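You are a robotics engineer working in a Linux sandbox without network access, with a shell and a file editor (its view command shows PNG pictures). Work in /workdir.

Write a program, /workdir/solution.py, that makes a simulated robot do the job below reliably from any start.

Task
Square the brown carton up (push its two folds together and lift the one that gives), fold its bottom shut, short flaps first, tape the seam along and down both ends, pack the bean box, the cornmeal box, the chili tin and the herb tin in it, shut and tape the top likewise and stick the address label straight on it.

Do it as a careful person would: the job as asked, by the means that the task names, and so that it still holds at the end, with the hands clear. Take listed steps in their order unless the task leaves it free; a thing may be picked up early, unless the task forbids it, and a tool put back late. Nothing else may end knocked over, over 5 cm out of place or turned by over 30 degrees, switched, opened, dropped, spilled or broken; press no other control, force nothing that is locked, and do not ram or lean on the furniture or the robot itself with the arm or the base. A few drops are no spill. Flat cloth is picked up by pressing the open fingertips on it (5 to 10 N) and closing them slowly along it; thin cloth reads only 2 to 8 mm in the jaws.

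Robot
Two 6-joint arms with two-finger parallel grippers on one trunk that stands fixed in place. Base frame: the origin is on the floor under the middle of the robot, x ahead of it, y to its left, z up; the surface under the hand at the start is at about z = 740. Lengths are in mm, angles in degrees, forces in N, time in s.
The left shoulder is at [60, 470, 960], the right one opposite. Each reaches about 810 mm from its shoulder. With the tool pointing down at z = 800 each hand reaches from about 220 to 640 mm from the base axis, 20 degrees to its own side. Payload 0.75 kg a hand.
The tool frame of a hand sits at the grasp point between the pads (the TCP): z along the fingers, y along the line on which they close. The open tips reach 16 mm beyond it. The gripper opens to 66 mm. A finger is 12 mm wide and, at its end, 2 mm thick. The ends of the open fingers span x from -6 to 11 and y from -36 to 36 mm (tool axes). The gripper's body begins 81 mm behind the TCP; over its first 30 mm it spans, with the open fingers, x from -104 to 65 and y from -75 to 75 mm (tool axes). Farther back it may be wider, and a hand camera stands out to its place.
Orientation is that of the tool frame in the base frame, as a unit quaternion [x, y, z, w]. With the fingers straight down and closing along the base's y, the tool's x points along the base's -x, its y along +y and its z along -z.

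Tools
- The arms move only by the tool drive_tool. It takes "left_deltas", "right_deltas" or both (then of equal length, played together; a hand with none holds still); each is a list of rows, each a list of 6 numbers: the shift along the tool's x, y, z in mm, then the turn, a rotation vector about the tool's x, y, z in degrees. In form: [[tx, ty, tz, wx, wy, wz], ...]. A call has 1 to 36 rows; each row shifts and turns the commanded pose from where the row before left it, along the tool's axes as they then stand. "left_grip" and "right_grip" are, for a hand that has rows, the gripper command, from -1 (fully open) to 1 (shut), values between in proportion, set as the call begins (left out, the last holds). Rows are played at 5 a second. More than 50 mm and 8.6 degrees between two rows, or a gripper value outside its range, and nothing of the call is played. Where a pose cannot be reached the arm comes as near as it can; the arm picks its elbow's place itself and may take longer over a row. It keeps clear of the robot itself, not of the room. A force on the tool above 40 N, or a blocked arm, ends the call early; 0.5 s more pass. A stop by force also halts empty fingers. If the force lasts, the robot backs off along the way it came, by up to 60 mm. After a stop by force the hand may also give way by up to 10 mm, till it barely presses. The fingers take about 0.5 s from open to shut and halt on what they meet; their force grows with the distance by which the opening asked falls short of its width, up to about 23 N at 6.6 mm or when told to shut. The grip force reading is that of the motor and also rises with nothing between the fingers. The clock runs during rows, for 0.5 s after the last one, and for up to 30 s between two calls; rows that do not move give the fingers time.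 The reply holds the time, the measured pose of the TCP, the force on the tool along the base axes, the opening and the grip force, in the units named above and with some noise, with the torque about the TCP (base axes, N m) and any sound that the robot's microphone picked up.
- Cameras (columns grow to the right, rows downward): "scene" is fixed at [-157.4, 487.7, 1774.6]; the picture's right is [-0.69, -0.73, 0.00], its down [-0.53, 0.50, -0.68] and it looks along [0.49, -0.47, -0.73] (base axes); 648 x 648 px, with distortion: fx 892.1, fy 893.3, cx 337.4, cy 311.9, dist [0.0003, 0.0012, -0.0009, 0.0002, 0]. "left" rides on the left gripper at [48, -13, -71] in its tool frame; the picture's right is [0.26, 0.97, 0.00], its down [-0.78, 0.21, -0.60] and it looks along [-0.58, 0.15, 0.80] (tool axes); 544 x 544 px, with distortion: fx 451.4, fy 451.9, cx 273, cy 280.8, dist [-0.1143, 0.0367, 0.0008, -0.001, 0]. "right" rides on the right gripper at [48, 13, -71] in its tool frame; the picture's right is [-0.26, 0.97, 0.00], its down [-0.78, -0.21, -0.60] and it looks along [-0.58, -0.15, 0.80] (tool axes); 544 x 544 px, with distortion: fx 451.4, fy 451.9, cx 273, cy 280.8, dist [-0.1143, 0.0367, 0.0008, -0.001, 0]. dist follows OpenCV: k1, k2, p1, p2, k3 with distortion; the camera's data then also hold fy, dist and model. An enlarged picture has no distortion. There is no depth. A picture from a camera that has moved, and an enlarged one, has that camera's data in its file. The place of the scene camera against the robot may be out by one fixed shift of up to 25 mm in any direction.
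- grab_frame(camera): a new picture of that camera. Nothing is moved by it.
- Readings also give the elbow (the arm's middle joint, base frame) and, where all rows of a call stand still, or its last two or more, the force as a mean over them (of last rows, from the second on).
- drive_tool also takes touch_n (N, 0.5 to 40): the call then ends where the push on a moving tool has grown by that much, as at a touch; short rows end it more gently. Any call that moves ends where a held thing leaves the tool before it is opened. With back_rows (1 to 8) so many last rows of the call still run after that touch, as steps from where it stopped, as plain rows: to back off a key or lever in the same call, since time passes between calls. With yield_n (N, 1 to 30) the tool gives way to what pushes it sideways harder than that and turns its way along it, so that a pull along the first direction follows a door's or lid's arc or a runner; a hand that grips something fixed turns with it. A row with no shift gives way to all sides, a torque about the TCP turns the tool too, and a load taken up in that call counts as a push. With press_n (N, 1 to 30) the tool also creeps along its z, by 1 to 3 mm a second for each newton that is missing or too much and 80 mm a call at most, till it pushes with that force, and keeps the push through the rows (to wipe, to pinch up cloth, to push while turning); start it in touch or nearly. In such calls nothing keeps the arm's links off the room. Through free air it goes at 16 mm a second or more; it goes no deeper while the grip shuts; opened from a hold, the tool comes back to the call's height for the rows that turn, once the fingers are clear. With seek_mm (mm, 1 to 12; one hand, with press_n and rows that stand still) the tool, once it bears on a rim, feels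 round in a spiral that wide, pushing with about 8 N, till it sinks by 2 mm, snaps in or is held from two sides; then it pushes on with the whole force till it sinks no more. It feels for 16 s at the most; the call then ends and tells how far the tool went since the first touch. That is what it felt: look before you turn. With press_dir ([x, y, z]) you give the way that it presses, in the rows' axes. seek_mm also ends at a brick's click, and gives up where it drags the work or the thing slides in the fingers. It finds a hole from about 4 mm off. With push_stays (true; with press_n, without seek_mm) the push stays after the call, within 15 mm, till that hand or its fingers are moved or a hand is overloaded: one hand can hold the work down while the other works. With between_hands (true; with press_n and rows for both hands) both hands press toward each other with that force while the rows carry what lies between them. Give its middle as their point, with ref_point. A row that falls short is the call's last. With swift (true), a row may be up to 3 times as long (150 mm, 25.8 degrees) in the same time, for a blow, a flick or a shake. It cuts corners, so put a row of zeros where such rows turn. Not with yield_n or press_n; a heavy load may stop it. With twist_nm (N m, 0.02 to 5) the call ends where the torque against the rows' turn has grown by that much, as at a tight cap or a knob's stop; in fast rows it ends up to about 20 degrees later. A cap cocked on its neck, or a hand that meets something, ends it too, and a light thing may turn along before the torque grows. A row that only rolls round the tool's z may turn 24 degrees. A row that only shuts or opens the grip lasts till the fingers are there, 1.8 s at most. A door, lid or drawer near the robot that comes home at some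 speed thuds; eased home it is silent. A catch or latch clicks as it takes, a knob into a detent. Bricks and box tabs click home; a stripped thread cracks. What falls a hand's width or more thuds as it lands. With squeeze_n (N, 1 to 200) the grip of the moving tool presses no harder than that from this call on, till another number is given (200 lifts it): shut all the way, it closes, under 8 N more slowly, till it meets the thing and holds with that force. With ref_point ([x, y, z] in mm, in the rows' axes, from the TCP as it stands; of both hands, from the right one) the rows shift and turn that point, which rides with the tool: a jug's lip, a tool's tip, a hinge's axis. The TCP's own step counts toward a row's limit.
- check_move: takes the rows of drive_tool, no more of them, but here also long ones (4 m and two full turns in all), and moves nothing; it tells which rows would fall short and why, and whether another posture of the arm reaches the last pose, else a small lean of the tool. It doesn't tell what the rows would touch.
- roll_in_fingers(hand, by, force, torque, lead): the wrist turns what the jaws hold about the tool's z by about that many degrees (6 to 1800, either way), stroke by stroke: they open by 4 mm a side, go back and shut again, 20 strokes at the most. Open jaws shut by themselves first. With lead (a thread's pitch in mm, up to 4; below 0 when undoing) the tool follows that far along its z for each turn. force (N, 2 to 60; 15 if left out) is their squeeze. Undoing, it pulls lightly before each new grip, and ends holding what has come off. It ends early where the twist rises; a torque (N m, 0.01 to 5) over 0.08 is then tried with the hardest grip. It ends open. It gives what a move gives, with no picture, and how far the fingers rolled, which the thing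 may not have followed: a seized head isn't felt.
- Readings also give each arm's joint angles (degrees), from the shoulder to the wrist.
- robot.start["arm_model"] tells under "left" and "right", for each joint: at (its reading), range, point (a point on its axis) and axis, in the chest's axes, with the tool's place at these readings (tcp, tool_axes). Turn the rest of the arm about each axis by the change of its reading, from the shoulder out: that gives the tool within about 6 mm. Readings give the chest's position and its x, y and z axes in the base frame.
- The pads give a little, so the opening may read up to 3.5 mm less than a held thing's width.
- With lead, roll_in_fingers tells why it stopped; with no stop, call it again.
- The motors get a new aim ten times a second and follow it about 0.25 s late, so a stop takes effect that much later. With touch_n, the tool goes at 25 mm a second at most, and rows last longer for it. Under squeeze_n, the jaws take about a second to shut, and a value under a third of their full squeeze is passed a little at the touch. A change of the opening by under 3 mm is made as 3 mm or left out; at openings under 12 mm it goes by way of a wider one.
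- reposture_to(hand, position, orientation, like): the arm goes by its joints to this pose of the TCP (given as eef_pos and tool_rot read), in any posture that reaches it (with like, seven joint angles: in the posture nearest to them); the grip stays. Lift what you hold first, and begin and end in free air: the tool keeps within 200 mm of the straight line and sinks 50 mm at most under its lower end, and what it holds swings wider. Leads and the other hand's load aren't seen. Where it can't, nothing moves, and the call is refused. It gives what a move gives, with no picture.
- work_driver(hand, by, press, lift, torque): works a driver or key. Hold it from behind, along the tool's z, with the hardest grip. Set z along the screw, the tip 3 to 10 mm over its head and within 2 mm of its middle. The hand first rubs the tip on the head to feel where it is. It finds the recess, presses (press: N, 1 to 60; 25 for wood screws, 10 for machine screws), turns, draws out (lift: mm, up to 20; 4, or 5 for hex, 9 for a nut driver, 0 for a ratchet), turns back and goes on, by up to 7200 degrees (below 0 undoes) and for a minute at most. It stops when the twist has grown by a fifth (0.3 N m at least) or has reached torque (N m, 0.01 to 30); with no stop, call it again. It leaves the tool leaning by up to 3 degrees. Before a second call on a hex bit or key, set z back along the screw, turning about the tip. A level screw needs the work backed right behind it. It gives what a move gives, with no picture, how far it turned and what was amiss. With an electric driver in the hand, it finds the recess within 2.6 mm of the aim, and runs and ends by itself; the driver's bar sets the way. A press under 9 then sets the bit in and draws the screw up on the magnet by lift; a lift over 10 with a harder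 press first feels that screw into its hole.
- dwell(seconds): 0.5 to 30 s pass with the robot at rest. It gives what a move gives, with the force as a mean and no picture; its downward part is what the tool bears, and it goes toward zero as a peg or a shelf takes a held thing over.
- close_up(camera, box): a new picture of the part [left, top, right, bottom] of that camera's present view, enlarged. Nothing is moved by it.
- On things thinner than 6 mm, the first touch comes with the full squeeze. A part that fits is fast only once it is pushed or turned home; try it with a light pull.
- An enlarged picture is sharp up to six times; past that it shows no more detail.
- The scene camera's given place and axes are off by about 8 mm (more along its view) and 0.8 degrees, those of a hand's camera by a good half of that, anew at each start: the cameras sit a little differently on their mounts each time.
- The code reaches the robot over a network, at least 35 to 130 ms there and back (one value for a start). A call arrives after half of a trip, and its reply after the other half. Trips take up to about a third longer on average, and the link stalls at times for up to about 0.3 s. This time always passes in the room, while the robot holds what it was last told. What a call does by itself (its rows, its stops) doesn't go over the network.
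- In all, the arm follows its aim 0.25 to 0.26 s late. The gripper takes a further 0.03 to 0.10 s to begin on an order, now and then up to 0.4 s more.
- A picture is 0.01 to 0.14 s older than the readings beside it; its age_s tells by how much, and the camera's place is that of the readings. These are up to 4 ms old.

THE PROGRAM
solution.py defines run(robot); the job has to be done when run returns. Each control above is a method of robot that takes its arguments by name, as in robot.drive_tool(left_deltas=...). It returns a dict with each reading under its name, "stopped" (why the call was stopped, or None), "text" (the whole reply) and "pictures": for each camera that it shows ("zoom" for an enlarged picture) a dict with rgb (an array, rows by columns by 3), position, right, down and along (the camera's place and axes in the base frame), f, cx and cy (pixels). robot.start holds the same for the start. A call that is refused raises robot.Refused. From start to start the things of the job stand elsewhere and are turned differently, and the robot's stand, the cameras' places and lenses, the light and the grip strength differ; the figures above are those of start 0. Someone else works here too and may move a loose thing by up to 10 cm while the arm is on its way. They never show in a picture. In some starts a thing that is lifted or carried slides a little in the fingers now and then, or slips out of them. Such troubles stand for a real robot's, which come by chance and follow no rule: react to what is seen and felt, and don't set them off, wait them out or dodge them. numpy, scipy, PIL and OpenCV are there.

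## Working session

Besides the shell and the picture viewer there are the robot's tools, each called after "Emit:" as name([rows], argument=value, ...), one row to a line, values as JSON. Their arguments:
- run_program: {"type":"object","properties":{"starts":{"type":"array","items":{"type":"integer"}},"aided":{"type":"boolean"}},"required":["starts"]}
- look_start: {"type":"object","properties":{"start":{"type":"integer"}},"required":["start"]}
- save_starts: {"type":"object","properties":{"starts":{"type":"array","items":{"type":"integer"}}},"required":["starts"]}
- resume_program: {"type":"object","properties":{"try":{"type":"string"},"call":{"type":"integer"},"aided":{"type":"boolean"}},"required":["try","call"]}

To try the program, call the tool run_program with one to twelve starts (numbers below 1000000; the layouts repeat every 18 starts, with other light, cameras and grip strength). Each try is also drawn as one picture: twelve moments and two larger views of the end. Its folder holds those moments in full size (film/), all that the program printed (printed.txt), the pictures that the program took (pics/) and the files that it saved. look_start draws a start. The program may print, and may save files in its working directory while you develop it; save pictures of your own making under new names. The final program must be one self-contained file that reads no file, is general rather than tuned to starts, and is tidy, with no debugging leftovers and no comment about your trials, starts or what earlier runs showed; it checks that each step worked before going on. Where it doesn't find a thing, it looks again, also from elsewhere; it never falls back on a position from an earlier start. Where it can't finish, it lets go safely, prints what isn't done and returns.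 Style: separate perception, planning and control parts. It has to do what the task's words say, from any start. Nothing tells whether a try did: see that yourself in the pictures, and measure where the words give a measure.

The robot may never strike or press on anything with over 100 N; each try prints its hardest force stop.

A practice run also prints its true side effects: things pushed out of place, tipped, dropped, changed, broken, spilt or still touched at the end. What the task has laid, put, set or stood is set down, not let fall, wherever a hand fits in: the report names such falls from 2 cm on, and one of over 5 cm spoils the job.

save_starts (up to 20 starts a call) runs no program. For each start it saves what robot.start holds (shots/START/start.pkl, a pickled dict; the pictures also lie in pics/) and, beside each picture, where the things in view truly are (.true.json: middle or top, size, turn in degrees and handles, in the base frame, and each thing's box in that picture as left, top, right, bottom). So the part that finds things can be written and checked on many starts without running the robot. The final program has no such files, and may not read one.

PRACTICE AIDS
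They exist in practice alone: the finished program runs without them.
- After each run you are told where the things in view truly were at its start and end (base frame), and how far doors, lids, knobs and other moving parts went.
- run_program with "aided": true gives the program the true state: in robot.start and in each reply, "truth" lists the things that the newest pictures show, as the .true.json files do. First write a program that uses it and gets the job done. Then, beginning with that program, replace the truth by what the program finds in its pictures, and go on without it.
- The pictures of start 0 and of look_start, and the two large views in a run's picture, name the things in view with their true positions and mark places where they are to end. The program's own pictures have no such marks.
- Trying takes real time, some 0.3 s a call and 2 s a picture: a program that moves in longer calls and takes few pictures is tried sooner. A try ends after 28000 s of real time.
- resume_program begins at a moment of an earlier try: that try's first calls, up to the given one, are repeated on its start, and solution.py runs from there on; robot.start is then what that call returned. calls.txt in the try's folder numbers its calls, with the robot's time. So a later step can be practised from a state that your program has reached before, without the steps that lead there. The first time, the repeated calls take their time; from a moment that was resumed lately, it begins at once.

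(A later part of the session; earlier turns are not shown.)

```bash
cd /workdir && cat parts/40_views.py parts/45_finding.py parts/50_routes.py
```

```text
# ======================================================================================================================
# Perception: pictures, and the calibration of arms and cameras from them
# ======================================================================================================================

class View:
    """A hand camera's picture, freed of distortion, with the posture that it was taken in."""

    HUES = {"brown": (5, 0.42, 0.8), "yellow": (17, 0.7, 4), "red": (-24, 0.55, 1.5), "blue": (183, 0.6, 1.5),
            "green": (130, 0.3, 1)}

    def __init__(self, picture, hand, joints, opening):
        self.hand, self.joints, self.opening = hand, joints, opening
        self.focal = vec(picture["f"], picture.get("fy", picture["f"]))
        self.centre = vec(picture["cx"], picture["cy"])
        matrix = np.array([[self.focal[0], 0, self.centre[0]], [0, self.focal[1], self.centre[1]], [0, 0, 1]])
        self.rgb = cv2.undistort(np.ascontiguousarray(picture["rgb"]), matrix, vec(*picture.get("dist", [0] * 5)))
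        self.size, self.cast, self.tints = len(self.rgb), np.zeros(2), {}
        camera = Pose(picture["position"], axes(picture["along"], x=picture["right"]))
        self.on_tool = Chain(hand).pose(joints).inv() @ camera
        self.place(Chain(hand).pose(joints), Pose(), 3)

    def place(self, tool, mount, margin=1):
        """Sets the camera's frame from the tool's, and marks what the fingers leave open."""
        self.pose = tool @ self.on_tool @ mount
        self.open = np.ones(self.rgb.shape[:2], np.float32)
        for side in (-1, 1):
            finger = [(x + sign * margin, side * (self.opening / 2 + y), z + margin) for xs, ys, z in
                      (((-5, 11), (-margin, 4), 17), ((-27, 27), (-margin, 23), -42), ((-20, 20), (-margin, 25), -60))
                      for x, sign in zip(xs, (-1, 1)) for y in ys]
            self.fill(self.open, tool @ finger, 0)

    def hide(self, centres, radii):
        """Marks what balls cover as not open."""
        depths = (centres - self.pose.p) @ self.pose.z
        for pixel, depth, radius in zip(self.project(centres), depths, radii):
            if depth > radius and np.abs(pixel).max() < 3000:
                cv2.circle(self.open, pixel.astype(int).tolist(), int(1.1 * radius * self.focal[0] / depth), 0, -1)

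    def camera(self, chain, offsets, mount):
        return chain.pose(self.joints + offsets) @ self.on_tool @ mount

    def chroma(self):
        """Warmth and greenness of each pixel, less the camera's cast."""
        red, green, blue = np.moveaxis(np.log(cv2.GaussianBlur(self.rgb.astype(np.float32), (0, 0), 0.7) + 8), 2, 0)
        return np.stack([red - blue, green - (red + blue) / 2], 2) - self.cast

    def tint(self, name):
        """How much of a hue, or of brightness, each pixel has, from 0 to 1."""
        if name not in self.tints:
            if name == "bright":
                strength = self.rgb.min(2) / np.percentile(self.rgb.min(2), 99)
            else:
                angle, full, purity = self.HUES[name]
                along, across = np.moveaxis(self.chroma() @ rot(Z, angle)[:2, :2], 2, 0)
                strength = (along - purity * np.abs(across)) / full
            self.tints[name] = np.clip(strength, 0, 1).astype(np.float32)
        return self.tints[name]

    def project(self, points):
        local = (np.asarray(points) - self.pose.p) @ self.pose.R
        return local[..., :2] / np.maximum(local[..., 2:], 5) * self.focal + self.centre

    def rays(self, pixels):
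        flat = (np.asarray(pixels, float) - self.centre) / self.focal
        return unit(np.concatenate([flat, np.ones_like(flat[..., :1])], -1) @ self.pose.R.T)

    def at_height(self, pixels, z):
        rays = self.rays(pixels)
        return self.pose.p + rays * (z - self.pose.p[2]) / np.minimum(rays[..., 2:], -1e-3)

    def fill(self, image, points, value=1):
        """Paints the convex hull of points into an image of any scale."""
        scale = len(image) / self.size
        pixels = np.clip((self.project(points) + 0.5) * scale - 0.5, -3000, 3000)
        cv2.fillConvexPoly(image, cv2.convexHull(np.round(pixels * 8).astype(np.int32)), value, shift=3)

    def sample(self, image, pixels):
        """An image's values at pixels; 0 outside it."""
        return ndimage.map_coordinates(image, [pixels[..., 1], pixels[..., 0]], order=1, output=float)

    def sees(self, points):
        return self.sample(self.open, self.project(points)) > 0.99


def feature_tracks(views):
    """Marks seen in three views or more: arrays of view number, mark number and place on the unit image plane."""
    sift, places, looks = cv2.SIFT_create(1200, contrastThreshold=0.02, enable_precise_upscale=True), [], []
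    for view in views:
        keys, found = sift.detectAndCompute(cv2.cvtColor(view.rgb, cv2.COLOR_RGB2GRAY), view.open.astype(np.uint8))
        found = np.ones((0, 128), np.float32) if found is None else found
        places.append((np.reshape([key.pt for key in keys], (-1, 2)) - view.centre) / view.focal)
        looks.append(np.sqrt(found / found.sum(1, keepdims=True)))
    pairs = []
    for a, b in itertools.combinations([n for n in range(len(views)) if len(places[n]) > 20], 2):
        likeness = looks[a] @ looks[b].T
        i, j = np.arange(len(likeness)), likeness.argmax(1)
        best, mutual = likeness[i, j], likeness.argmax(0)[j] == i
        likeness[i, j] = 0
        rays = [unit(np.c_[places[n][k], np.ones(len(k))] @ views[n].pose.R.T) for n, k in ((a, i), (b, j))]
        plane = unit(np.cross(views[b].pose.p - views[a].pose.p, rays[0]))
        keep = mutual & (1 - best < 0.65 * (1 - likeness.max(1))) & (np.abs(np.sum(plane * rays[1], 1)) < 0.2)
        i, j = i[keep], j[keep]
        if len(i) >= 12:
            inliers = cv2.findEssentialMat(places[a][i], places[b][j], np.eye(3), cv2.USAC_MAGSAC, 0.999, 0.003)[1]
            if inliers is not None and inliers.sum() >= 12:
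                pairs.append((a, b, i[inliers[:, 0] > 0], j[inliers[:, 0] > 0]))
    track_of = {}
    for a, b, first, second in sorted(pairs, key=lambda pair: -len(pair[2])):
        for i, j in zip(first, second):
            one, two = track_of.setdefault((a, i), {a: i}), track_of.setdefault((b, j), {b: j})
            if not one.keys() & two.keys():
                one.update(two)
                track_of.update({member: one for member in two.items()})
    tracks = {id(track): track for track in track_of.values() if len(track) >= 3}.values()
    rows = np.reshape([(n, mark, *places[n][k]) for mark, track in enumerate(tracks) for n, k in track.items()], (-1, 4))
    return rows[:, 0].astype(int), rows[:, 1].astype(int), rows[:, 2:]


def summed(groups, values, count):
    total = np.zeros((count,) + values.shape[1:])
    np.add.at(total, groups, values)
    return total


def meeting_points(origins, rays, groups):
    """For each group of rays the point nearest to them all."""
    across = np.eye(3) - rays[:, :, None] * rays[:, None]
    count = groups.max() + 1
    return np.linalg.solve(summed(groups, across, count) + 1e-9 * np.eye(3),
                           summed(groups, across @ origins[..., None], count))[..., 0]


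def calibrate(views):
    """Bundle adjustment for each arm's six joint offsets and the six errors of its camera's mount.

    Gives these by hand, and the marks that were placed well.
    """
    seen_in, marks, places = feature_tracks(views)
    if len(marks) < 300:
        raise Trouble("too few marks are in view to calibrate the arms")
    shared, count, total = 12 * len(HANDS), len(views), marks.max() + 1
    spread = np.r_[np.tile([1.2, 0.7, 0.7, 2.5, 1, 4, 4, 4, 6, 0.4, 0.4, 0.4], len(HANDS)), np.tile([0.5] * 3 + [0.08] * 3, count)]
    state, points = np.zeros(len(spread)), None
    owned = [np.r_[12 * HANDS.index(view.hand) + np.arange(12), shared + 6 * n + np.arange(6)]
             for n, view in enumerate(views)]

    def camera(view, x):
        return view.camera(Chain(view.hand), x[:6], nudge(x[6:12])) @ nudge(x[12:])

    for stage, scale in enumerate(np.repeat([30, 15, 8, 4, 2, 1], 3)):
        poses = [camera(view, state[own]) for view, own in zip(views, owned)]
        if stage % 3 == 0:
            effect = np.zeros((count, 6, len(state)))
            for n, (view, own, pose) in enumerate(zip(views, owned, poses)):
                for k, change in zip(own, np.eye(18) * 0.01):
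                    moved = camera(view, state[own] + change)
                    effect[n, :, k] = np.r_[moved.p - pose.p, np.radians(rotvec(moved.R @ pose.R.T))] / 0.01
            effect = effect.reshape(6 * count, -1)
        turns, origins = np.array([pose.R for pose in poses])[seen_in], np.array([pose.p for pose in poses])[seen_in]
        if stage in (0, 3, 6):
            points = meeting_points(origins, unit(np.einsum("nij,nj->ni", turns, np.c_[places, np.ones(len(places))])), marks)
        reach = points[marks] - origins
        local = np.einsum("nji,nj->ni", turns, reach)
        depth = np.maximum(local[:, 2:], 50)
        miss = (local[:, :2] / depth - places) * views[0].focal
        root = (1 + (norm(miss) / scale) ** 2)[:, None, None] ** -0.5
        lens = np.concatenate([np.tile(np.eye(2), (len(depth), 1, 1)), -(local[:, :2] / depth)[..., None]], 2)
        by_point = root * (lens * (views[0].focal / depth)[..., None]) @ turns.transpose(0, 2, 1)
        by_camera = np.concatenate([-by_point, np.cross(by_point, reach[:, None])], 2)
        rows = np.arange(len(marks) + 1)
        cameras = sparse.bsr_matrix((by_camera, seen_in, rows), shape=(2 * len(marks), 6 * count))
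        structure = sparse.bsr_matrix((by_point, marks, rows), shape=(2 * len(marks), 3 * total))
        blocks = np.linalg.inv(summed(marks, by_point.transpose(0, 2, 1) @ by_point, total) + 1e-4 * np.eye(3))
        inverse = sparse.bsr_matrix((blocks, np.arange(total), np.arange(total + 1)))
        cross, weighted = cameras.T @ structure, (root[..., 0] * miss).ravel()
        reduced = (cameras.T @ cameras - cross @ inverse @ cross.T).toarray()
        slope = cameras.T @ weighted - cross @ (inverse @ (structure.T @ weighted))
        step = -np.linalg.solve(effect.T @ reduced @ effect + np.diag(spread ** -2), effect.T @ slope + state / spread ** 2)
        points = points - (inverse @ (structure.T @ weighted + cross.T @ (effect @ step))).reshape(-1, 3)
        state += step
    good = norm(miss) < 1.5
    found = {hand: (state[12 * n:12 * n + 6], nudge(state[12 * n + 6:12 * n + 12])) for n, hand in enumerate(HANDS)}
    return found, points[np.bincount(marks[good], minlength=total) >= 3]
# ======================================================================================================================
# Perception: finding the things
# ======================================================================================================================

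def plan_picture(views, tint, grid):
    """The mean of a tint over the views that see each point of a level grid; near and steep views count most."""
    total, weights = np.zeros(grid.shape[:2]), np.full(grid.shape[:2], 1e-12)
    for view in views:
        pixels, reach = view.project(grid), view.pose.p - grid
        weight = (view.sample(view.open, pixels) > 0.99) * (reach[..., 2] / np.sum(reach ** 2, -1)) ** 2
        total += weight * view.sample(view.tint(tint), pixels)
        weights += weight
    return (total / weights).astype(np.float32)


def slide(views, marks, about, span, turns, cell):
    """Slides a pattern of marks over the plan near a level frame; gives the frame where it fits best and its score."""
    size = int(max(norm(points[:, :2]).max() for _, _, points in marks) / cell) + 1
    ticks = cell * np.arange(-size - int(span / cell), size + int(span / cell) + 1)
    grid = about.p + np.stack(np.meshgrid(ticks, ticks, [0], indexing="ij"), -1)[:, :, 0]
    layers = {(tint, points[0, 2]) for tint, _, points in marks}
    plans = {(tint, z): cv2.GaussianBlur(plan_picture(views, tint, grid + Z * z), (0, 0), 0.7) for tint, z in layers}
    best = -np.inf, about
    for turn in turns:
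        kernels = {layer: np.zeros((2 * size + 1,) * 2, np.float32) for layer in layers}
        for tint, weight, points in marks:
            cells = np.round(points @ rot(Z, about.yaw + turn).T / cell).astype(int) + size
            np.add.at(kernels[tint, points[0, 2]], (cells[:, 0], cells[:, 1]), weight / len(points))
        scores = sum(cv2.filter2D(plans[layer], -1, kernels[layer]) for layer in layers)[size:-size, size:-size]
        i, j = np.unravel_index(scores.argmax(), scores.shape)
        if scores[i, j] > best[0]:
            best = float(scores[i, j]), level(*grid[size + i, size + j], about.yaw + turn)
    return best[::-1]


def find(views, kind, about, span, swing=180):
    """Where a thing of a kind stands within span of a level frame; None if it is not seen there."""
    reach = max(norm(points[:, :2]).max() for _, _, points in kind.marks)
    swing, step = min(swing, kind.period / 2), np.degrees(kind.cell / reach)
    spot, _ = slide(views, kind.marks, about, span, np.arange(-swing, swing + step, 1.5 * step), kind.cell)
    turns = np.linspace(-1, 1, 13) * step if kind.period else [0]
    spot, score = slide(views, kind.marks, spot, 1.5 * kind.cell, turns, max(0.7, kind.cell / 5))
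    return spot if score > kind.least else None


def bare_places(views):
    """Points of the table, 10 mm apart, that were seen and have no wooden tray or other brown thing near them."""
    grid = np.stack(np.meshgrid(np.arange(240, 700, 10), np.arange(-200, 520, 10), [TABLE + 10], indexing="ij"), -1)[:, :, 0]
    seen = np.any([view.sees(grid) for view in views], 0)
    wooden = ndimage.binary_opening(ndimage.uniform_filter(plan_picture(views, "brown", grid), 3) > 0.3, np.ones((7, 7)))
    return grid[seen & ~ndimage.binary_dilation(wooden, iterations=2)][:, :2]


def outline(view, solids):
    """Points on the outer outline of convex solids, as mixes of their corners, with their pixels and outward normals."""
    mask, pixels, first, rows = np.zeros((view.size,) * 2, np.float32), view.project(np.vstack(solids)), 0, []
    for corners in solids:
        view.fill(mask, corners)
        ring = first + cv2.convexHull(pixels[first:first + len(corners)].astype(np.float32), returnPoints=False)[:, 0]
        for a, b in zip(ring, np.roll(ring, -1)):
            count = int(min(norm(pixels[b] - pixels[a]), 900) / 9 + 0.5)
            rows += [(a, b, (k + 0.5) / count) for k in range(count)]
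        first += len(corners)
    a, b, share = np.reshape(rows, (-1, 3)).T
    a, b, corner = a.astype(int), b.astype(int), np.eye(first)
    mix = corner[a] * (1 - share[:, None]) + corner[b] * share[:, None]
    places, normals = view.project(mix @ np.vstack(solids)), unit((pixels[b] - pixels[a])[:, ::-1] * (1, -1))
    keep = np.ones(len(places), bool)
    for out in (-5, 2, 6):
        probe = places + out * normals
        keep &= (view.sample(view.open, probe) > 0.99) & ((view.sample(mask, probe) < 0.5) | (out < 0))
    return mix[keep], places[keep], normals[keep]


def edge_offsets(view, tint, places, normals, reach):
    """How far along each normal the tint ends; nan where it shows no edge within reach."""
    steps = np.arange(-reach - 4, reach + 5)
    pixels = places[:, None] + steps[:, None] * normals[:, None]
    profile = view.sample(view.tint(tint), pixels)
    drop = -ndimage.gaussian_filter1d(profile, 1.3, order=1) * (view.sample(view.open, pixels + 4 * normals[:, None]) > 0.99)
    peak = 4 + np.argmax((drop * np.exp(-0.5 * (steps / reach) ** 2))[:, 4:-4], 1)
    before, top, after = (drop[np.arange(len(drop)), peak + k] for k in (-1, 0, 1))
    fine = (after - before) / np.maximum(2 * (2 * top - before - after), 1e-6)
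    return np.where((top > 0.06) & (top >= np.maximum(before, after)), steps[peak] + fine, np.nan)


def likeness(views, tint, solids):
    """By how much the tint that solids cover in the views outweighs the lack of it, as a share of the pictures."""
    total = 0.0
    for view in views:
        mask = np.zeros((view.size // 4,) * 2, np.float32)
        for corners in solids:
            view.fill(mask, corners)
        total += np.mean(mask * view.open[2::4, 2::4] * (2 * np.minimum(1.5 * view.tint(tint)[2::4, 2::4], 1) - 1))
    return total


def climb(views, tint, model, starts, spread):
    """From the likeliest of the starts, steps a model's values for as long as its likeness to the views grows."""
    def merit(values):
        return likeness(views, tint, model(values))

    best, values = max(((merit(start), vec(*start)) for start in starts), key=lambda pair: pair[0])
    for size in (1, 0.5, 0.25):
        for _ in range(8):
            trials = [values + sign * size * step for step in np.diag(spread) for sign in (-1, 1)]
            merits = [merit(trial) for trial in trials]
            if max(merits) < best + 1e-4:
                break
            best, values = max(merits), trials[np.argmax(merits)]
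    return values


def fit_outline(views, tint, model, guess, spread, reaches=(20, 14, 9, 6, 4, 3, 3)):
    """Bends a model's outline onto the edges of a tint.

    model gives the solids for some values; these start from guess and are known to about spread.
    Gives the values, how uncertain they remain, and the share of the outline that lies on an edge.
    """
    guess, spread = vec(*guess), vec(*spread)
    values = guess.copy()
    for reach in reaches:
        solids = model(values)
        nudged = [np.vstack(model(values + 0.01 * change)) for change in np.diag(spread)]
        slopes, misses = [], []
        for view in views:
            mix, places, normals = outline(view, solids)
            misses.append(edge_offsets(view, tint, places, normals, reach))
            slopes.append(np.stack([np.sum((view.project(mix @ c) - places) * normals, 1) / 0.01 for c in nudged], 1))
        slopes, misses = np.vstack(slopes), np.concatenate(misses)
        found, step, scale = np.isfinite(misses), np.zeros(len(values)), reach / 4
        misses = np.nan_to_num(misses)
        for _ in range(4):
            weights = found / (1 + ((misses - slopes @ step) / scale) ** 2) / (12 * scale ** 2)
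            normal = slopes.T @ (weights[:, None] * slopes) + np.eye(len(values))
            step = np.linalg.solve(normal, slopes.T @ (weights * misses) + (guess - values) / spread)
        values += step * spread
    agreeing = np.sum(found & (np.abs(misses - slopes @ step) < 2)) / max(len(misses), 30)
    return values, spread * np.sqrt(np.diag(np.linalg.inv(normal))), agreeing


def find_carton(views, build, starts, spread):
    """The values for which build gives the carton that the views show; None if its outline does not agree."""
    def model(values):
        return build(values).solids()

    values, _, agreeing = fit_outline(views, "brown", model, climb(views, "brown", model, starts, spread), spread)
    return values if agreeing > 0.5 else None


def find_leaflet(points):
    """A block round the upright sheet that most of the high marks beyond the things lie on."""
    high = points[(points[:, 2] > TABLE + 15) & (points[:, 0] > 560) & (points[:, 0] < 950)]
    trios = high[np.random.default_rng(0).integers(len(high), size=(300, 3))]
    normals = unit(np.cross(trios[:, 1] - trios[:, 0], trios[:, 2] - trios[:, 0]))
    near = np.abs(normals @ high.T - np.sum(normals * trios[:, 0], 1)[:, None]) < 3
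    sheet = high[near[np.argmax(near.sum(1) * (np.abs(normals[:, 0]) > 0.5))]]
    back = np.linalg.svd(sheet - sheet.mean(0), full_matrices=False)[2][2]
    back *= np.sign(back[0])
    frame = Pose(sheet.mean(0), axes(Z - back * back[2], x=back))
    local = frame.inv() @ sheet
    return Box(frame, local.min(0) - (0, 45, 120), local.max(0) + (120, 45, 30))
# ======================================================================================================================
# Planning: room for the arms
# ======================================================================================================================

class Space:
    """The free room of one arm among blocks and beside the other arm."""

    MARGIN = 22.0

    def __init__(self, arm, blocks, other=None, opening=None):
        self.arm, self.blocks = arm, blocks
        self.tool = arm.tool_balls(opening)
        self.other = None if other is None else other.chain.balls(other.q, other.tool_balls())

    def clearances(self, postures):
        centres, radii = self.arm.chain.balls(postures, self.tool)
        room = np.min([block.distance(centres) for block in self.blocks], 0)
        if self.other is not None:
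            others, sizes = self.other[0][0], self.other[1]
            squares = np.sum(centres ** 2, -1)[..., None] + np.sum(others ** 2, -1) - 2 * centres @ others.T
            room = np.minimum(room, (np.sqrt(np.maximum(squares, 0)) - sizes - 8).min(-1))
        return (room - radii).min(-1)

    def rate(self, poses, enough=MARGIN):
        """How well a run of tool poses can be done: the least of clearance and joint slack, capped at enough."""
        postures = [self.arm.chain.solve(pose) for pose in poses]
        least = min(map(slack, postures))
        if least < 0 or np.abs(np.diff(postures, axis=0)).max(initial=0) > 130:
            return -1000.0
        reach = min(200 - q[2] for q in postures), min(q[2] - 22 for q in postures)
        return min(enough, 3 * least, 3 * min(reach), self.clearances(postures).min())

    def route(self, goal):
        """Postures to go through, by the joints, from the arm's aim to a goal posture."""
        start, chain = self.arm.q, self.arm.chain
        ends = self.clearances([start, goal])
        nodes = [start, goal]
        for q, rise, back in itertools.product((start, goal), (0, 40, 110, 200), (0, 60)):
            nodes.append(chain.solve(chain.pose(q).ahead(-back).moved(Z * rise)) if rise or back else None)
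        chance = np.random.default_rng(0)
        for _ in range(4):
            for share in chance.random(25):
                nodes.append(start + share * (goal - start) + chance.normal(size=6) * (22, 18, 18, 30, 22, 35) - 18 * np.eye(6)[1])
            nodes = nodes[:2] + [q for q in nodes[2:] if slack(q) > 2 and q[4] > 0]
            way = self.search(np.array(nodes), ends)
            if way is not None:
                return way
        raise Trouble(f"no free way for the {self.arm.hand} arm")

    def search(self, nodes, ends):
        """The shortest chain of free legs from the first node to the second, testing legs only as they are needed."""
        weights = vec(8, 8, 7, 3, 3.5, 1.5)
        lengths = norm((nodes[:, None] - nodes) * weights)

        def free(postures):
            away = norm((postures[:, None] - nodes[:2]) * weights)
            return self.clearances(postures) >= np.minimum(self.MARGIN, (ends - 2 + 0.08 * away).min(1))

        usable = free(nodes)
        costs, passed = (lengths + 60) * np.outer(usable, usable), set()
        for _ in range(150):
            total, before = dijkstra(costs, indices=1, return_predecessors=True)
            if not np.isfinite(total[0]):
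                return None
            way = [0]
            while way[-1] != 1:
                way.append(before[way[-1]])
            for a, b in zip(way, way[1:]):
                if (a, b) not in passed and not free(np.linspace(nodes[a], nodes[b], int(lengths[a, b] / 16) + 2)).all():
                    costs[a, b] = costs[b, a] = 0
                    break
                passed.add((a, b))
            else:
                return list(nodes[way[1:]])
        return None
```

```bash
cd /workdir && cat parts/55_moves.py parts/57_choices.py parts/60_control.py
```

```text
# ======================================================================================================================
# Planning: tool poses for each kind of move
# ======================================================================================================================

def tip_at(point, R, offset=(0, 0, 0)):
    """The tool pose that puts the shut fingers' tip, or a point at an offset from it, on a point."""
    return Pose(point - R @ (FINGERTIP + offset), R)


def pressing(pose, force):
    return Push(pose, np.asarray(force, float), pose @ FINGERTIP)


def gazes(hand, target, azimuth, tilt, distance):
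    """Tool poses that show a target to the hand's camera from about one direction, each with its cost."""
    for swing, nod, farther, roll in itertools.product((0, -25, 25), (0, -12, 12, 24), (0, -60, 60), range(0, 360, 30)):
        along = lean(rot(Z, azimuth + swing) @ X, tilt + nod)
        camera = Pose(target - along * (distance + farther), axes(along, x=rot(Z, roll) @ X) @ rot(X, -8))
        yield abs(swing) + 2 * abs(nod) + abs(farther) / 2, camera @ camera_mount(hand).inv()


def goods_grasp(turn, slant, depth):
    """The hand across a box or tin, in that thing's frame, slanted along it."""
    return tip_at(Z * (GOODS_HEIGHT - depth), rot(Z, turn) @ rot(Y, slant) @ axes(-Z, y=Y))


def hover(grasp):
    """Short of a grasp, where the hand's camera shows the thing between the fingers."""
    return grasp @ Pose((30, 0, -90))


def flat_drag(spot, along, turn):
    """The shut right hand upright on the flat carton, at a place between its folds."""
    return tip_at(spot @ vec(0, along, 2 * CARD), spot.R @ axes(lean(Y, 6), x=rot(Z, turn) @ X))


def fold_stop(spot, corner):
    """The shut left hand with its tip on the table against the left fold; it leans out as the wall rises."""
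    R = spot.R @ axes(lean(-Y, np.interp(corner, (40, 85), (27, 42))), x=-X)
    return tip_at(spot @ vec(0, HALF_LENGTH + 2, 1), R)


def right_fold(spot, corner):
    return spot @ vec(0, -HALF_LENGTH - 2 * HALF_WIDTH * cosd(corner), CARD + 2 * HALF_WIDTH * sind(corner))


def fold_hook(spot, corner):
    """The open right hand with its outer finger behind the right fold."""
    hang = np.interp(corner, (12, 45), (0, 6))
    return tip_at(right_fold(spot, corner) - Z * hang, spot.R @ axes(lean(Y, 15), x=-X), (0, -FULL_OPENING / 2, 0))


def top_drag(spot, corner):
    """The open right hand with its inner fingertip on the lying tube's upper wall."""
    R = spot.R @ axes(lean(Y, np.interp(corner, (88, 108), (4, -4))), x=-X)
    return tip_at(right_fold(spot, corner) + spot.R @ vec(0, 63, CARD), R, (0, FULL_OPENING / 2 + 1, 0))


def flap_pinch(tube):
    """The right hand on the lying tube's right short flap, in the carton's frame."""
    R = axes(-Z * sind(38) + Y * cosd(38), y=X)
    return tip_at(tube.pose.inv() @ (tube.hinge(NEAR) @ vec(0, 0, FLAP - 18)), R)


def turning_up(tube, goal):
    """Frames that take the carton from lying to standing. Its far edge stays on the table while its weight would skew it."""
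    middle, frames = Pose(-Z * WALL / 2), []
    first, last = (tube.pose @ middle).p, (goal.pose @ middle).p
    for share in np.linspace(0, 1, 13)[1:]:
        R = rot(Z, share * wrap(goal.pose.yaw - tube.pose.yaw)) @ tube.pose.R @ rot(X, 90 * share)
        frame = Pose(first + share * (last - first), R) @ middle.inv()
        lowest = np.vstack(Carton(frame, tube.corner).solids())[:, 2].min()
        frames.append(frame.moved(Z * (TABLE + np.interp(share, (0.65, 0.85), (-1, 15)) - lowest)))
    return frames


def finger_back(point, toward, angle, overhang, roll):
    """The shut hand, leaning toward a level direction, with its lower finger's back on a point short of the tip."""
    R = axes(lean(toward, angle), x=roll * np.cross(toward, Z))
    under = -unit(toward) * cosd(angle) - Z * sind(angle)
    return tip_at(point - under * (FINGER_SLOPE * overhang + 2), R, (0, 0, -overhang))


def flap_pull(carton, side, angle, sense, roll, depth, slant=46):
    """The hand that draws a flap toward itself, inward (sense 1) or outward (-1): over its edge, then on its face."""
    hinge = carton.hinge(side)
    flap = hinge @ Pose(R=rot(Y, -sense * angle))
    if angle <= 62:
        return finger_back(flap @ vec(2 * sense, 0, FLAP) - Z * depth, sense * hinge.x, slant, 25, roll)
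    return finger_back(flap @ vec(sense, 0, FLAP - 25) - Z * depth, sense * hinge.x,
                       np.interp(angle, (62, 90, 120), (slant, 30, 5)), 0, roll)


def flap_push(carton, side, angle, depth):
    """The hand that pushes a long flap shut from outside."""
    along, roll = (-40, 1) if side == LEFT else (0, -1)
    edge = carton.hinge(side) @ Pose(R=rot(Y, -angle)) @ vec(2, 0, FLAP) + carton.pose.x * along
    return finger_back(edge - Z * depth, -carton.hinge(side).x, np.interp(angle, (0, 30, 60, 85), (86, 78, 72, 66)),
                       np.interp(angle, (0, 50, 85), (25, 22, 12)), roll)


def short_flap_hold(carton, height):
    """The open right hand with one fingertip on each short flap."""
    R = carton.pose.R @ axes(lean(X, 22), x=Y)
    return tip_at(carton.pose @ vec(45, -32, height), R, (0, np.sign(R[2, 1]) * (FULL_OPENING / 2 + 1), 0))


def straddle(carton, along, height, azimuth=-30):
    """The open left hand with one fingertip on each long flap."""
    toward = carton.pose.R @ rot(Z, azimuth) @ X
    return tip_at(carton.pose @ vec(along, 0, CARD / 2 + height), axes(lean(toward, 45), x=-toward), (5.5, 0, 0))


GUN_GRASP = Pose((-184, 32.6, -9), axes(lean(X, 8), x=-X))
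GUN_HELD = Pose((-187.7, 33.3, -12.6), axes((0.327, 0.02, -0.945), x=(-0.94, 0.05, -0.33)))


def gun_at(carton, along, height, pitch):
    """The gun's frame with its roller on the seam's line and its handle raised by pitch toward the near end."""
    return carton.pose @ Pose((along, 0, height), axes(-Y, x=X * cosd(pitch) - Z * sind(pitch)))


def wall_clamp(spot, hand, gap, roll):
    """The shut hand with its tip low on a long wall of the carton that stands on a spot; roll turns it about itself."""
    out = SIDE[hand] * Y
    R = spot.R @ axes(-out * cosd(12) - Z * sind(12), x=X * sind(roll) - Z * cosd(roll))
    return tip_at(spot @ (out * (HALF_WIDTH + CARD + gap) + Z * (FLAP + 13)), R)


def label_pinch(frame, along, height):
    """The left hand on the label's free end, closing across its faces; frame lies amid the label."""
    return tip_at(frame @ vec(along, 0, height), frame.R @ rot(Y, 36) @ rot(Z, -15) @ axes(X, y=Z))
# ======================================================================================================================
# Planning: where the work is done
# ======================================================================================================================

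Sites = namedtuple("Sites", "flat tube station")


def gap_between(blocks, others):
    balls = np.vstack([block.balls(10) for block in blocks])
    return min((other.distance(balls[:, :3]) - balls[:, 3]).min() for other in others)


def rate_squaring(spaces, flat, tube):
    """How well the carton can be opened from one spot and bent over and picked up at another."""
    lying = Carton.lying(tube, 90)
    runs = (("left", [fold_stop(flat, 2), fold_stop(flat, 45), fold_stop(tube, 88)]),
            ("right", [fold_hook(flat, 2), fold_hook(flat, 45), fold_hook(tube, 88), top_drag(tube, 90), top_drag(tube, 135)]),
            ("right", [lying.pose @ flap_pinch(lying)]))
    shapes = Carton.lying(flat, 2).blocks() + Carton.lying(tube, 135).blocks()
    return min(gap_between(shapes, spaces["left"].blocks), *(spaces[hand].rate(poses) for hand, poses in runs))


def rate_station(spaces, spot):
    """How well the standing carton can be shut, taped and turned over on a spot."""
    top, bottom = (Carton.standing(spot, 90, (0,) * 4, upright) for upright in (True, False))
    turn = (12, 90, 0), (0, 90, 0), (0, 180, 110), (0, 270, 0), (12, 270, 0)
    runs = [(hand, [wall_clamp(spot.moved(Z * rise), hand, gap, roll) for gap, roll, rise in turn]) for hand in HANDS]
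    for carton in (top, bottom):
        runs += [("left", [straddle(carton, -65, 0)]), ("left", [flap_push(carton, LEFT, angle, 0) for angle in (0, 40, 85)]),
                 ("right", [flap_push(carton, RIGHT, angle, 0) for angle in (0, 40, 85)]),
                 ("right", [gun_at(carton, *place) @ GUN_HELD for place in ((125, -55, 95), (110, 15, 75), (-110, 15, 75))])]
    return min(gap_between(top.body(), spaces["left"].blocks), *(spaces[hand].rate(poses) for hand, poses in runs))


def choose_sites(spaces, found):
    """The spots for the flat carton, the lying tube and the standing carton that leave the arms most room."""
    def merit(flat, tube):
        effort = 0 if flat is found else 6 + norm(flat.p - level(395, -120, TABLE).p) / 30 + abs(flat.yaw) / 5
        return min(rate_squaring(spaces, flat, tube), 12) - effort - abs(tube.p[1] + 200) / 20

    flats = [level(x, y, TABLE, yaw) for x in (385, 400, 415) for y in (-200, -175, -150, -120, -90) for yaw in (0, -8)]
    pairs = [(flat, flat.moved(flat.y * (y - flat.p[1]))) for flat in flats + [found] * int(abs(found.yaw) < 13)
             for y in (-180, -200, -220) if y < flat.p[1] + 5]
    stations = [level(x, y, TABLE, yaw) for x in (380, 390) for y in (-100, -115, -130, -145, -160) for yaw in (-8, -2)]
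    station = max(stations, key=lambda spot: min(rate_station(spaces, spot), 15) - abs(spot.p[1] + 115) / 20)
    return Sites(*max(pairs, key=lambda pair: merit(*pair)), station)


def working_room(sites, found):
    """Blocks on the table that have to be free of goods."""
    room = [Box(found.blend(sites.flat, share), (-140, -275, 0), (140, 125, 50)) for share in np.linspace(0, 1, 4)]
    room += [Box(sites.flat, (-40, 0, 0), (40, HALF_LENGTH + 130, 50)), Box(sites.tube, (-140, -150, 0), (140, HALF_LENGTH + 65, 50))]
    return room + [Box(sites.station, (-160, -125, 0), (160, 125, 50)), Box(sites.station, (-55, 0, 0), (55, HALF_WIDTH + 135, 50))]


def free_places(scene, name, room):
    """Spots on the bare table where a box or tin stands clear of the room and of all else, the nearest first."""
    kind, now = GOODS[name], scene.spots[name]
    length, width = kind.blocks[0][1][:2]
    rim = rectangle(length, width, GOODS_HEIGHT / 2)[::10]
    spots = [level(x, y, TABLE, yaw) for x, y in scene.bare[scene.bare.sum(1) % 20 == 0]
             for yaw in (range(0, 180, 30) if kind.period else [0])]
    points = np.array([spot @ rim for spot in spots])
    free = cKDTree(scene.bare).query(points[..., :2])[0].max(1) < 7.5
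    free &= points[..., 0].min(1) > 285
    for blocks, margin in ((room, 2), (scene.blocks((name, "table", "flat carton")), 32)):
        for block in blocks:
            free &= block.distance(points).min(1) > margin
    return sorted(itertools.compress(spots, free), key=lambda spot: norm(spot.p - now.p) + abs(wrap(spot.yaw - now.yaw, 180)) / 2)


def rate_pick(space, grasp):
    return space.rate([hover(grasp), grasp.ahead(-40), grasp, grasp.moved(Z * 70)], 12)


def goods_grasps(name, slants=(0, 12, -12, 24, -24, 36, -36)):
    return [goods_grasp(turn, slant, 20) for slant in slants for turn in range(0, 360, GOODS[name].period or 30)]


def plan_shift(spaces, name, spot, places):
    """A hand, its grasp and the first of the places that it can take a box or tin to; None if there is none."""
    rated = [(rate_pick(spaces[hand], spot @ grasp), hand, grasp) for grasp in goods_grasps(name) for hand in HANDS]
    options = [option for option in rated if option[0] > 6] or [option for option in rated if option[0] > -2]
    for place in places if options else ():
        for (_, hand, grasp), turn in itertools.product(options, range(0, 360, GOODS[name].period or 90)):
            turned, chain = place.turned(Z, turn), spaces[hand].arm.chain
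            first, last = chain.solve(spot @ grasp), chain.solve(turned @ grasp)
            if slack(last) > 3 and abs(last[5] - first[5]) < 150 and rate_pick(spaces[hand], turned @ grasp) > 9:
                return hand, grasp, turned
    return None


def within_reach(space, places, grasps):
    """Those of the places where a hand can take a thing with one of the grasps."""
    return (place for place in places if any(rate_pick(space, place @ grasp) > 9 for grasp in grasps))
# ======================================================================================================================
# Control
# ======================================================================================================================

Push = namedtuple("Push", "pose force point")
Load = namedtuple("Load", "balls weight centre")


class Stopped(Trouble):
    """The robot ended a move early."""


class Arm:
    """One arm: its calibration, where it is meant to be, and the command that gets its soft joints there."""

    GIVE = vec(0.77, 0.29, 0.29, 0.85, 0.45, 1.0)
    SAG = vec(0, 0.135, 0.16, 0.85, 0.55, 1.0)
    FRICTION = vec(0.2, 0.43, 0.44, 0.22, 0.1, 0.3)

    def __init__(self, hand):
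        self.hand = hand
        self.nominal, self.chain = Chain(hand), Chain(hand)
        self.offsets, self.mount = np.zeros(6), Pose()
        self.q = self.command = self.load = None
        self.opening = FULL_OPENING
        self.strain, self.lead, self.trim = np.zeros((3, 6))
        self.adrift = True

    @property
    def aim(self):
        return self.chain.pose(self.q)

    def tool_balls(self, opening=None):
        balls = gripper_balls(self.hand, self.opening if opening is None else opening)
        return balls if self.load is None else np.r_[balls, self.load.balls]

    def waypoint(self, goal, before):
        """Joint angles and the strain beyond them for a Pose, a Push or a posture."""
        if isinstance(goal, np.ndarray):
            return np.r_[goal, np.zeros(6)]
        q = self.chain.solve(goal.pose if isinstance(goal, Push) else goal, np.sign(before[4]))
        if slack(q) < -3:
            raise Trouble(f"a pose is out of the {self.hand} arm's reach")
        strain = self.GIVE * self.chain.torques(q, goal.force, goal.point) if isinstance(goal, Push) else np.zeros(6)
        return np.r_[q, strain]

    def between(self, first, last, straight, count):
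        """Waypoints after the first up to the last, along a straight line of the tool or of the joints."""
        shares = np.arange(1, count + 1) / count
        points = first + shares[:, None] * (last - first)
        if straight:
            start, end = self.chain.pose(first[:6]), self.chain.pose(last[:6])
            points[:, :6] = [self.waypoint(start.blend(end, share), first)[:6] for share in shares]
        return points

    def setting(self, q):
        """The joint command that holds a true posture against the weight of the arm and of its load."""
        sag = self.SAG * self.chain.own_weight(q)
        if self.load is not None:
            sag += self.GIVE * self.chain.torques(q, -self.load.weight * Z, self.chain.pose(q) @ self.load.centre)
        return q - self.offsets - sag + self.trim

    def order(self, point):
        """Takes a waypoint on as the aim; gives the pose to command, with a lead against the joints' friction."""
        self.lead = np.clip(self.lead + 4 * (point[:6] - self.q), -self.FRICTION, self.FRICTION)
        self.q, self.strain = point[:6], point[6:]
        return self.nominal.pose(self.setting(self.q) + self.strain + self.lead)

    def row_to(self, command):
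        step = self.command.inv() @ command
        self.command = command
        return np.r_[step.p, rotvec(step.R)].tolist()


class Hands:
    """Moves both arms in calibrated coordinates and keeps the newest readings."""

    ROWS, ROW_SHIFT, ROW_TURN = 36, 48.0, 8.3

    def __init__(self, robot):
        self.robot, self.reply = robot, robot.start
        self.arms = {hand: Arm(hand) for hand in HANDS}
        self.sounds = ""
        for hand in HANDS:
            self.adopt(hand)

    def joints_read(self, hand):
        return np.delete(vec(*self.reply[hand + "_joint angles"]), 2)

    def joints(self, hand):
        return self.joints_read(hand) + self.arms[hand].offsets

    def pose(self, hand):
        return self.arms[hand].chain.pose(self.joints(hand))

    def force(self, hand):
        return vec(*self.reply[hand + "_ft_force"])

    def opening(self, hand):
        return self.reply[hand + "_opening"]

    def call(self, tool, **arguments):
        try:
            self.reply = getattr(self.robot, tool)(**arguments)
        except self.robot.Refused as refusal:
            raise Trouble(f"{tool} was refused: {refusal}") from refusal
        self.sounds += str(self.reply.get("heard") or "") + " "
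        return self.reply

    def adopt(self, hand):
        """Goes on from where the arm is read to be, when its command is not known."""
        arm = self.arms[hand]
        arm.q, arm.command, arm.adrift = self.joints(hand), arm.nominal.pose(self.joints_read(hand)), True
        arm.strain, arm.lead, arm.trim = np.zeros((3, 6))

    def anchor(self, hand, q=None):
        """Goes by the joints to a posture in free air, which also makes the command known again."""
        arm = self.arms[hand]
        q = arm.q if q is None else q
        setting = arm.setting(q)
        command = arm.nominal.pose(setting)
        self.call("reposture_to", hand=hand, position=command.p.tolist(), like=np.insert(setting, 2, 0).tolist(),
                  orientation=Rotation.from_matrix(command.R).as_quat().tolist())
        arm.q, arm.command, arm.adrift = q, command, False
        arm.strain, arm.lead = np.zeros((2, 6))

    def move(self, goals, step=30.0, turn=6.0, hold=0, opening=None, **options):
        """Takes each named hand through its goals, both in step: straight to a Pose or Push, by joints to a posture.

        A row goes no farther than step and turn; hold adds still rows; opening gives hands a new opening at the start.
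        """
        goals = {hand: way if isinstance(way, list) else [way] for hand, way in goals.items()}
        tracks = {hand: [np.r_[self.arms[hand].q, self.arms[hand].strain]] for hand in goals}
        for leg in range(max(map(len, goals.values()))):
            legs, count = {}, 1
            for hand, way in goals.items():
                arm, goal, first = self.arms[hand], way[min(leg, len(way) - 1)], tracks[hand][-1]
                legs[hand] = first, arm.waypoint(goal, first), not isinstance(goal, np.ndarray)
                probe = np.r_[[first], arm.between(*legs[hand], 4)]
                poses = [arm.chain.pose(point[:6] + point[6:]) for point in probe]
                shift, angle = 4 * np.max([a.gap(b) for a, b in zip(poses, poses[1:])], 0)
                swing = 4 * np.abs(np.diff(probe[:, :6], axis=0)).max()
                count = max(count, int(np.ceil(max(shift / step, angle / turn, swing / 12) - 0.01)))
            for hand in goals:
                tracks[hand] += list(self.arms[hand].between(*legs[hand], count))
        for hand, track in tracks.items():
            if np.abs(np.diff(np.array(track)[:, :6], axis=0)).max() > 60:
                raise Trouble(f"the {hand} wrist would have to turn over on the way")
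        self.play({hand: track[1:] + track[-1:] * hold for hand, track in tracks.items()}, opening or {}, options)

    def play(self, tracks, opening, options):
        rows = {hand: [] for hand in tracks}
        for points in zip(*tracks.values()):
            orders = {hand: self.arms[hand].order(point) for hand, point in zip(tracks, points)}
            sizes = [vec(*self.arms[hand].command.gap(order)) / (self.ROW_SHIFT, self.ROW_TURN)
                     for hand, order in orders.items()]
            for parts in range(int(np.max(sizes)) + 1, 0, -1):
                for hand, order in orders.items():
                    rows[hand].append(self.arms[hand].row_to(self.arms[hand].command.blend(order, 1 / parts)))
        for hand, width in opening.items():
            self.arms[hand].opening = width
            options[hand + "_grip"] = 1 - 2 * width / FULL_OPENING
        for start in range(0, len(next(iter(rows.values()))), self.ROWS):
            reply = self.call("drive_tool", **{hand + "_deltas": rows[hand][start:start + self.ROWS] for hand in rows},
                              **options)
            why = reply["stopped"] or next((key for key in reply if "out of reach" in key), None)
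            if why:
                for hand in tracks:
                    self.adopt(hand)
                raise Stopped(why)
        if "press_n" in options:
            for hand in tracks:
                self.adopt(hand)

    def grip(self, hand, width, **options):
        """Opens or shuts a hand where it is; gives the opening reached."""
        arm = self.arms[hand]
        self.play({hand: [np.r_[arm.q, arm.strain]] * 4}, {hand: width}, options)
        return self.opening(hand)

    def withdraw(self, hand, shift):
        """Shifts a hand from where it is read to be."""
        self.move({hand: self.pose(hand).moved(shift)})

    def settle(self, *hands):
        """Takes out what the joints fall short by in free air."""
        for _ in range(2):
            errors = {hand: self.joints(hand) - self.arms[hand].q for hand in hands}
            if all(self.pose(hand).gap(self.arms[hand].aim)[0] < 1.2 for hand in hands):
                return
            for hand, error in errors.items():
                arm, off = self.arms[hand], np.abs(error) > 0.08
                arm.trim = np.clip(arm.trim - 0.8 * error * off, -1, 1)
                arm.lead = np.where(off, -np.sign(error) * arm.FRICTION, arm.lead)
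            self.move({hand: self.arms[hand].q for hand in hands}, hold=1)
```

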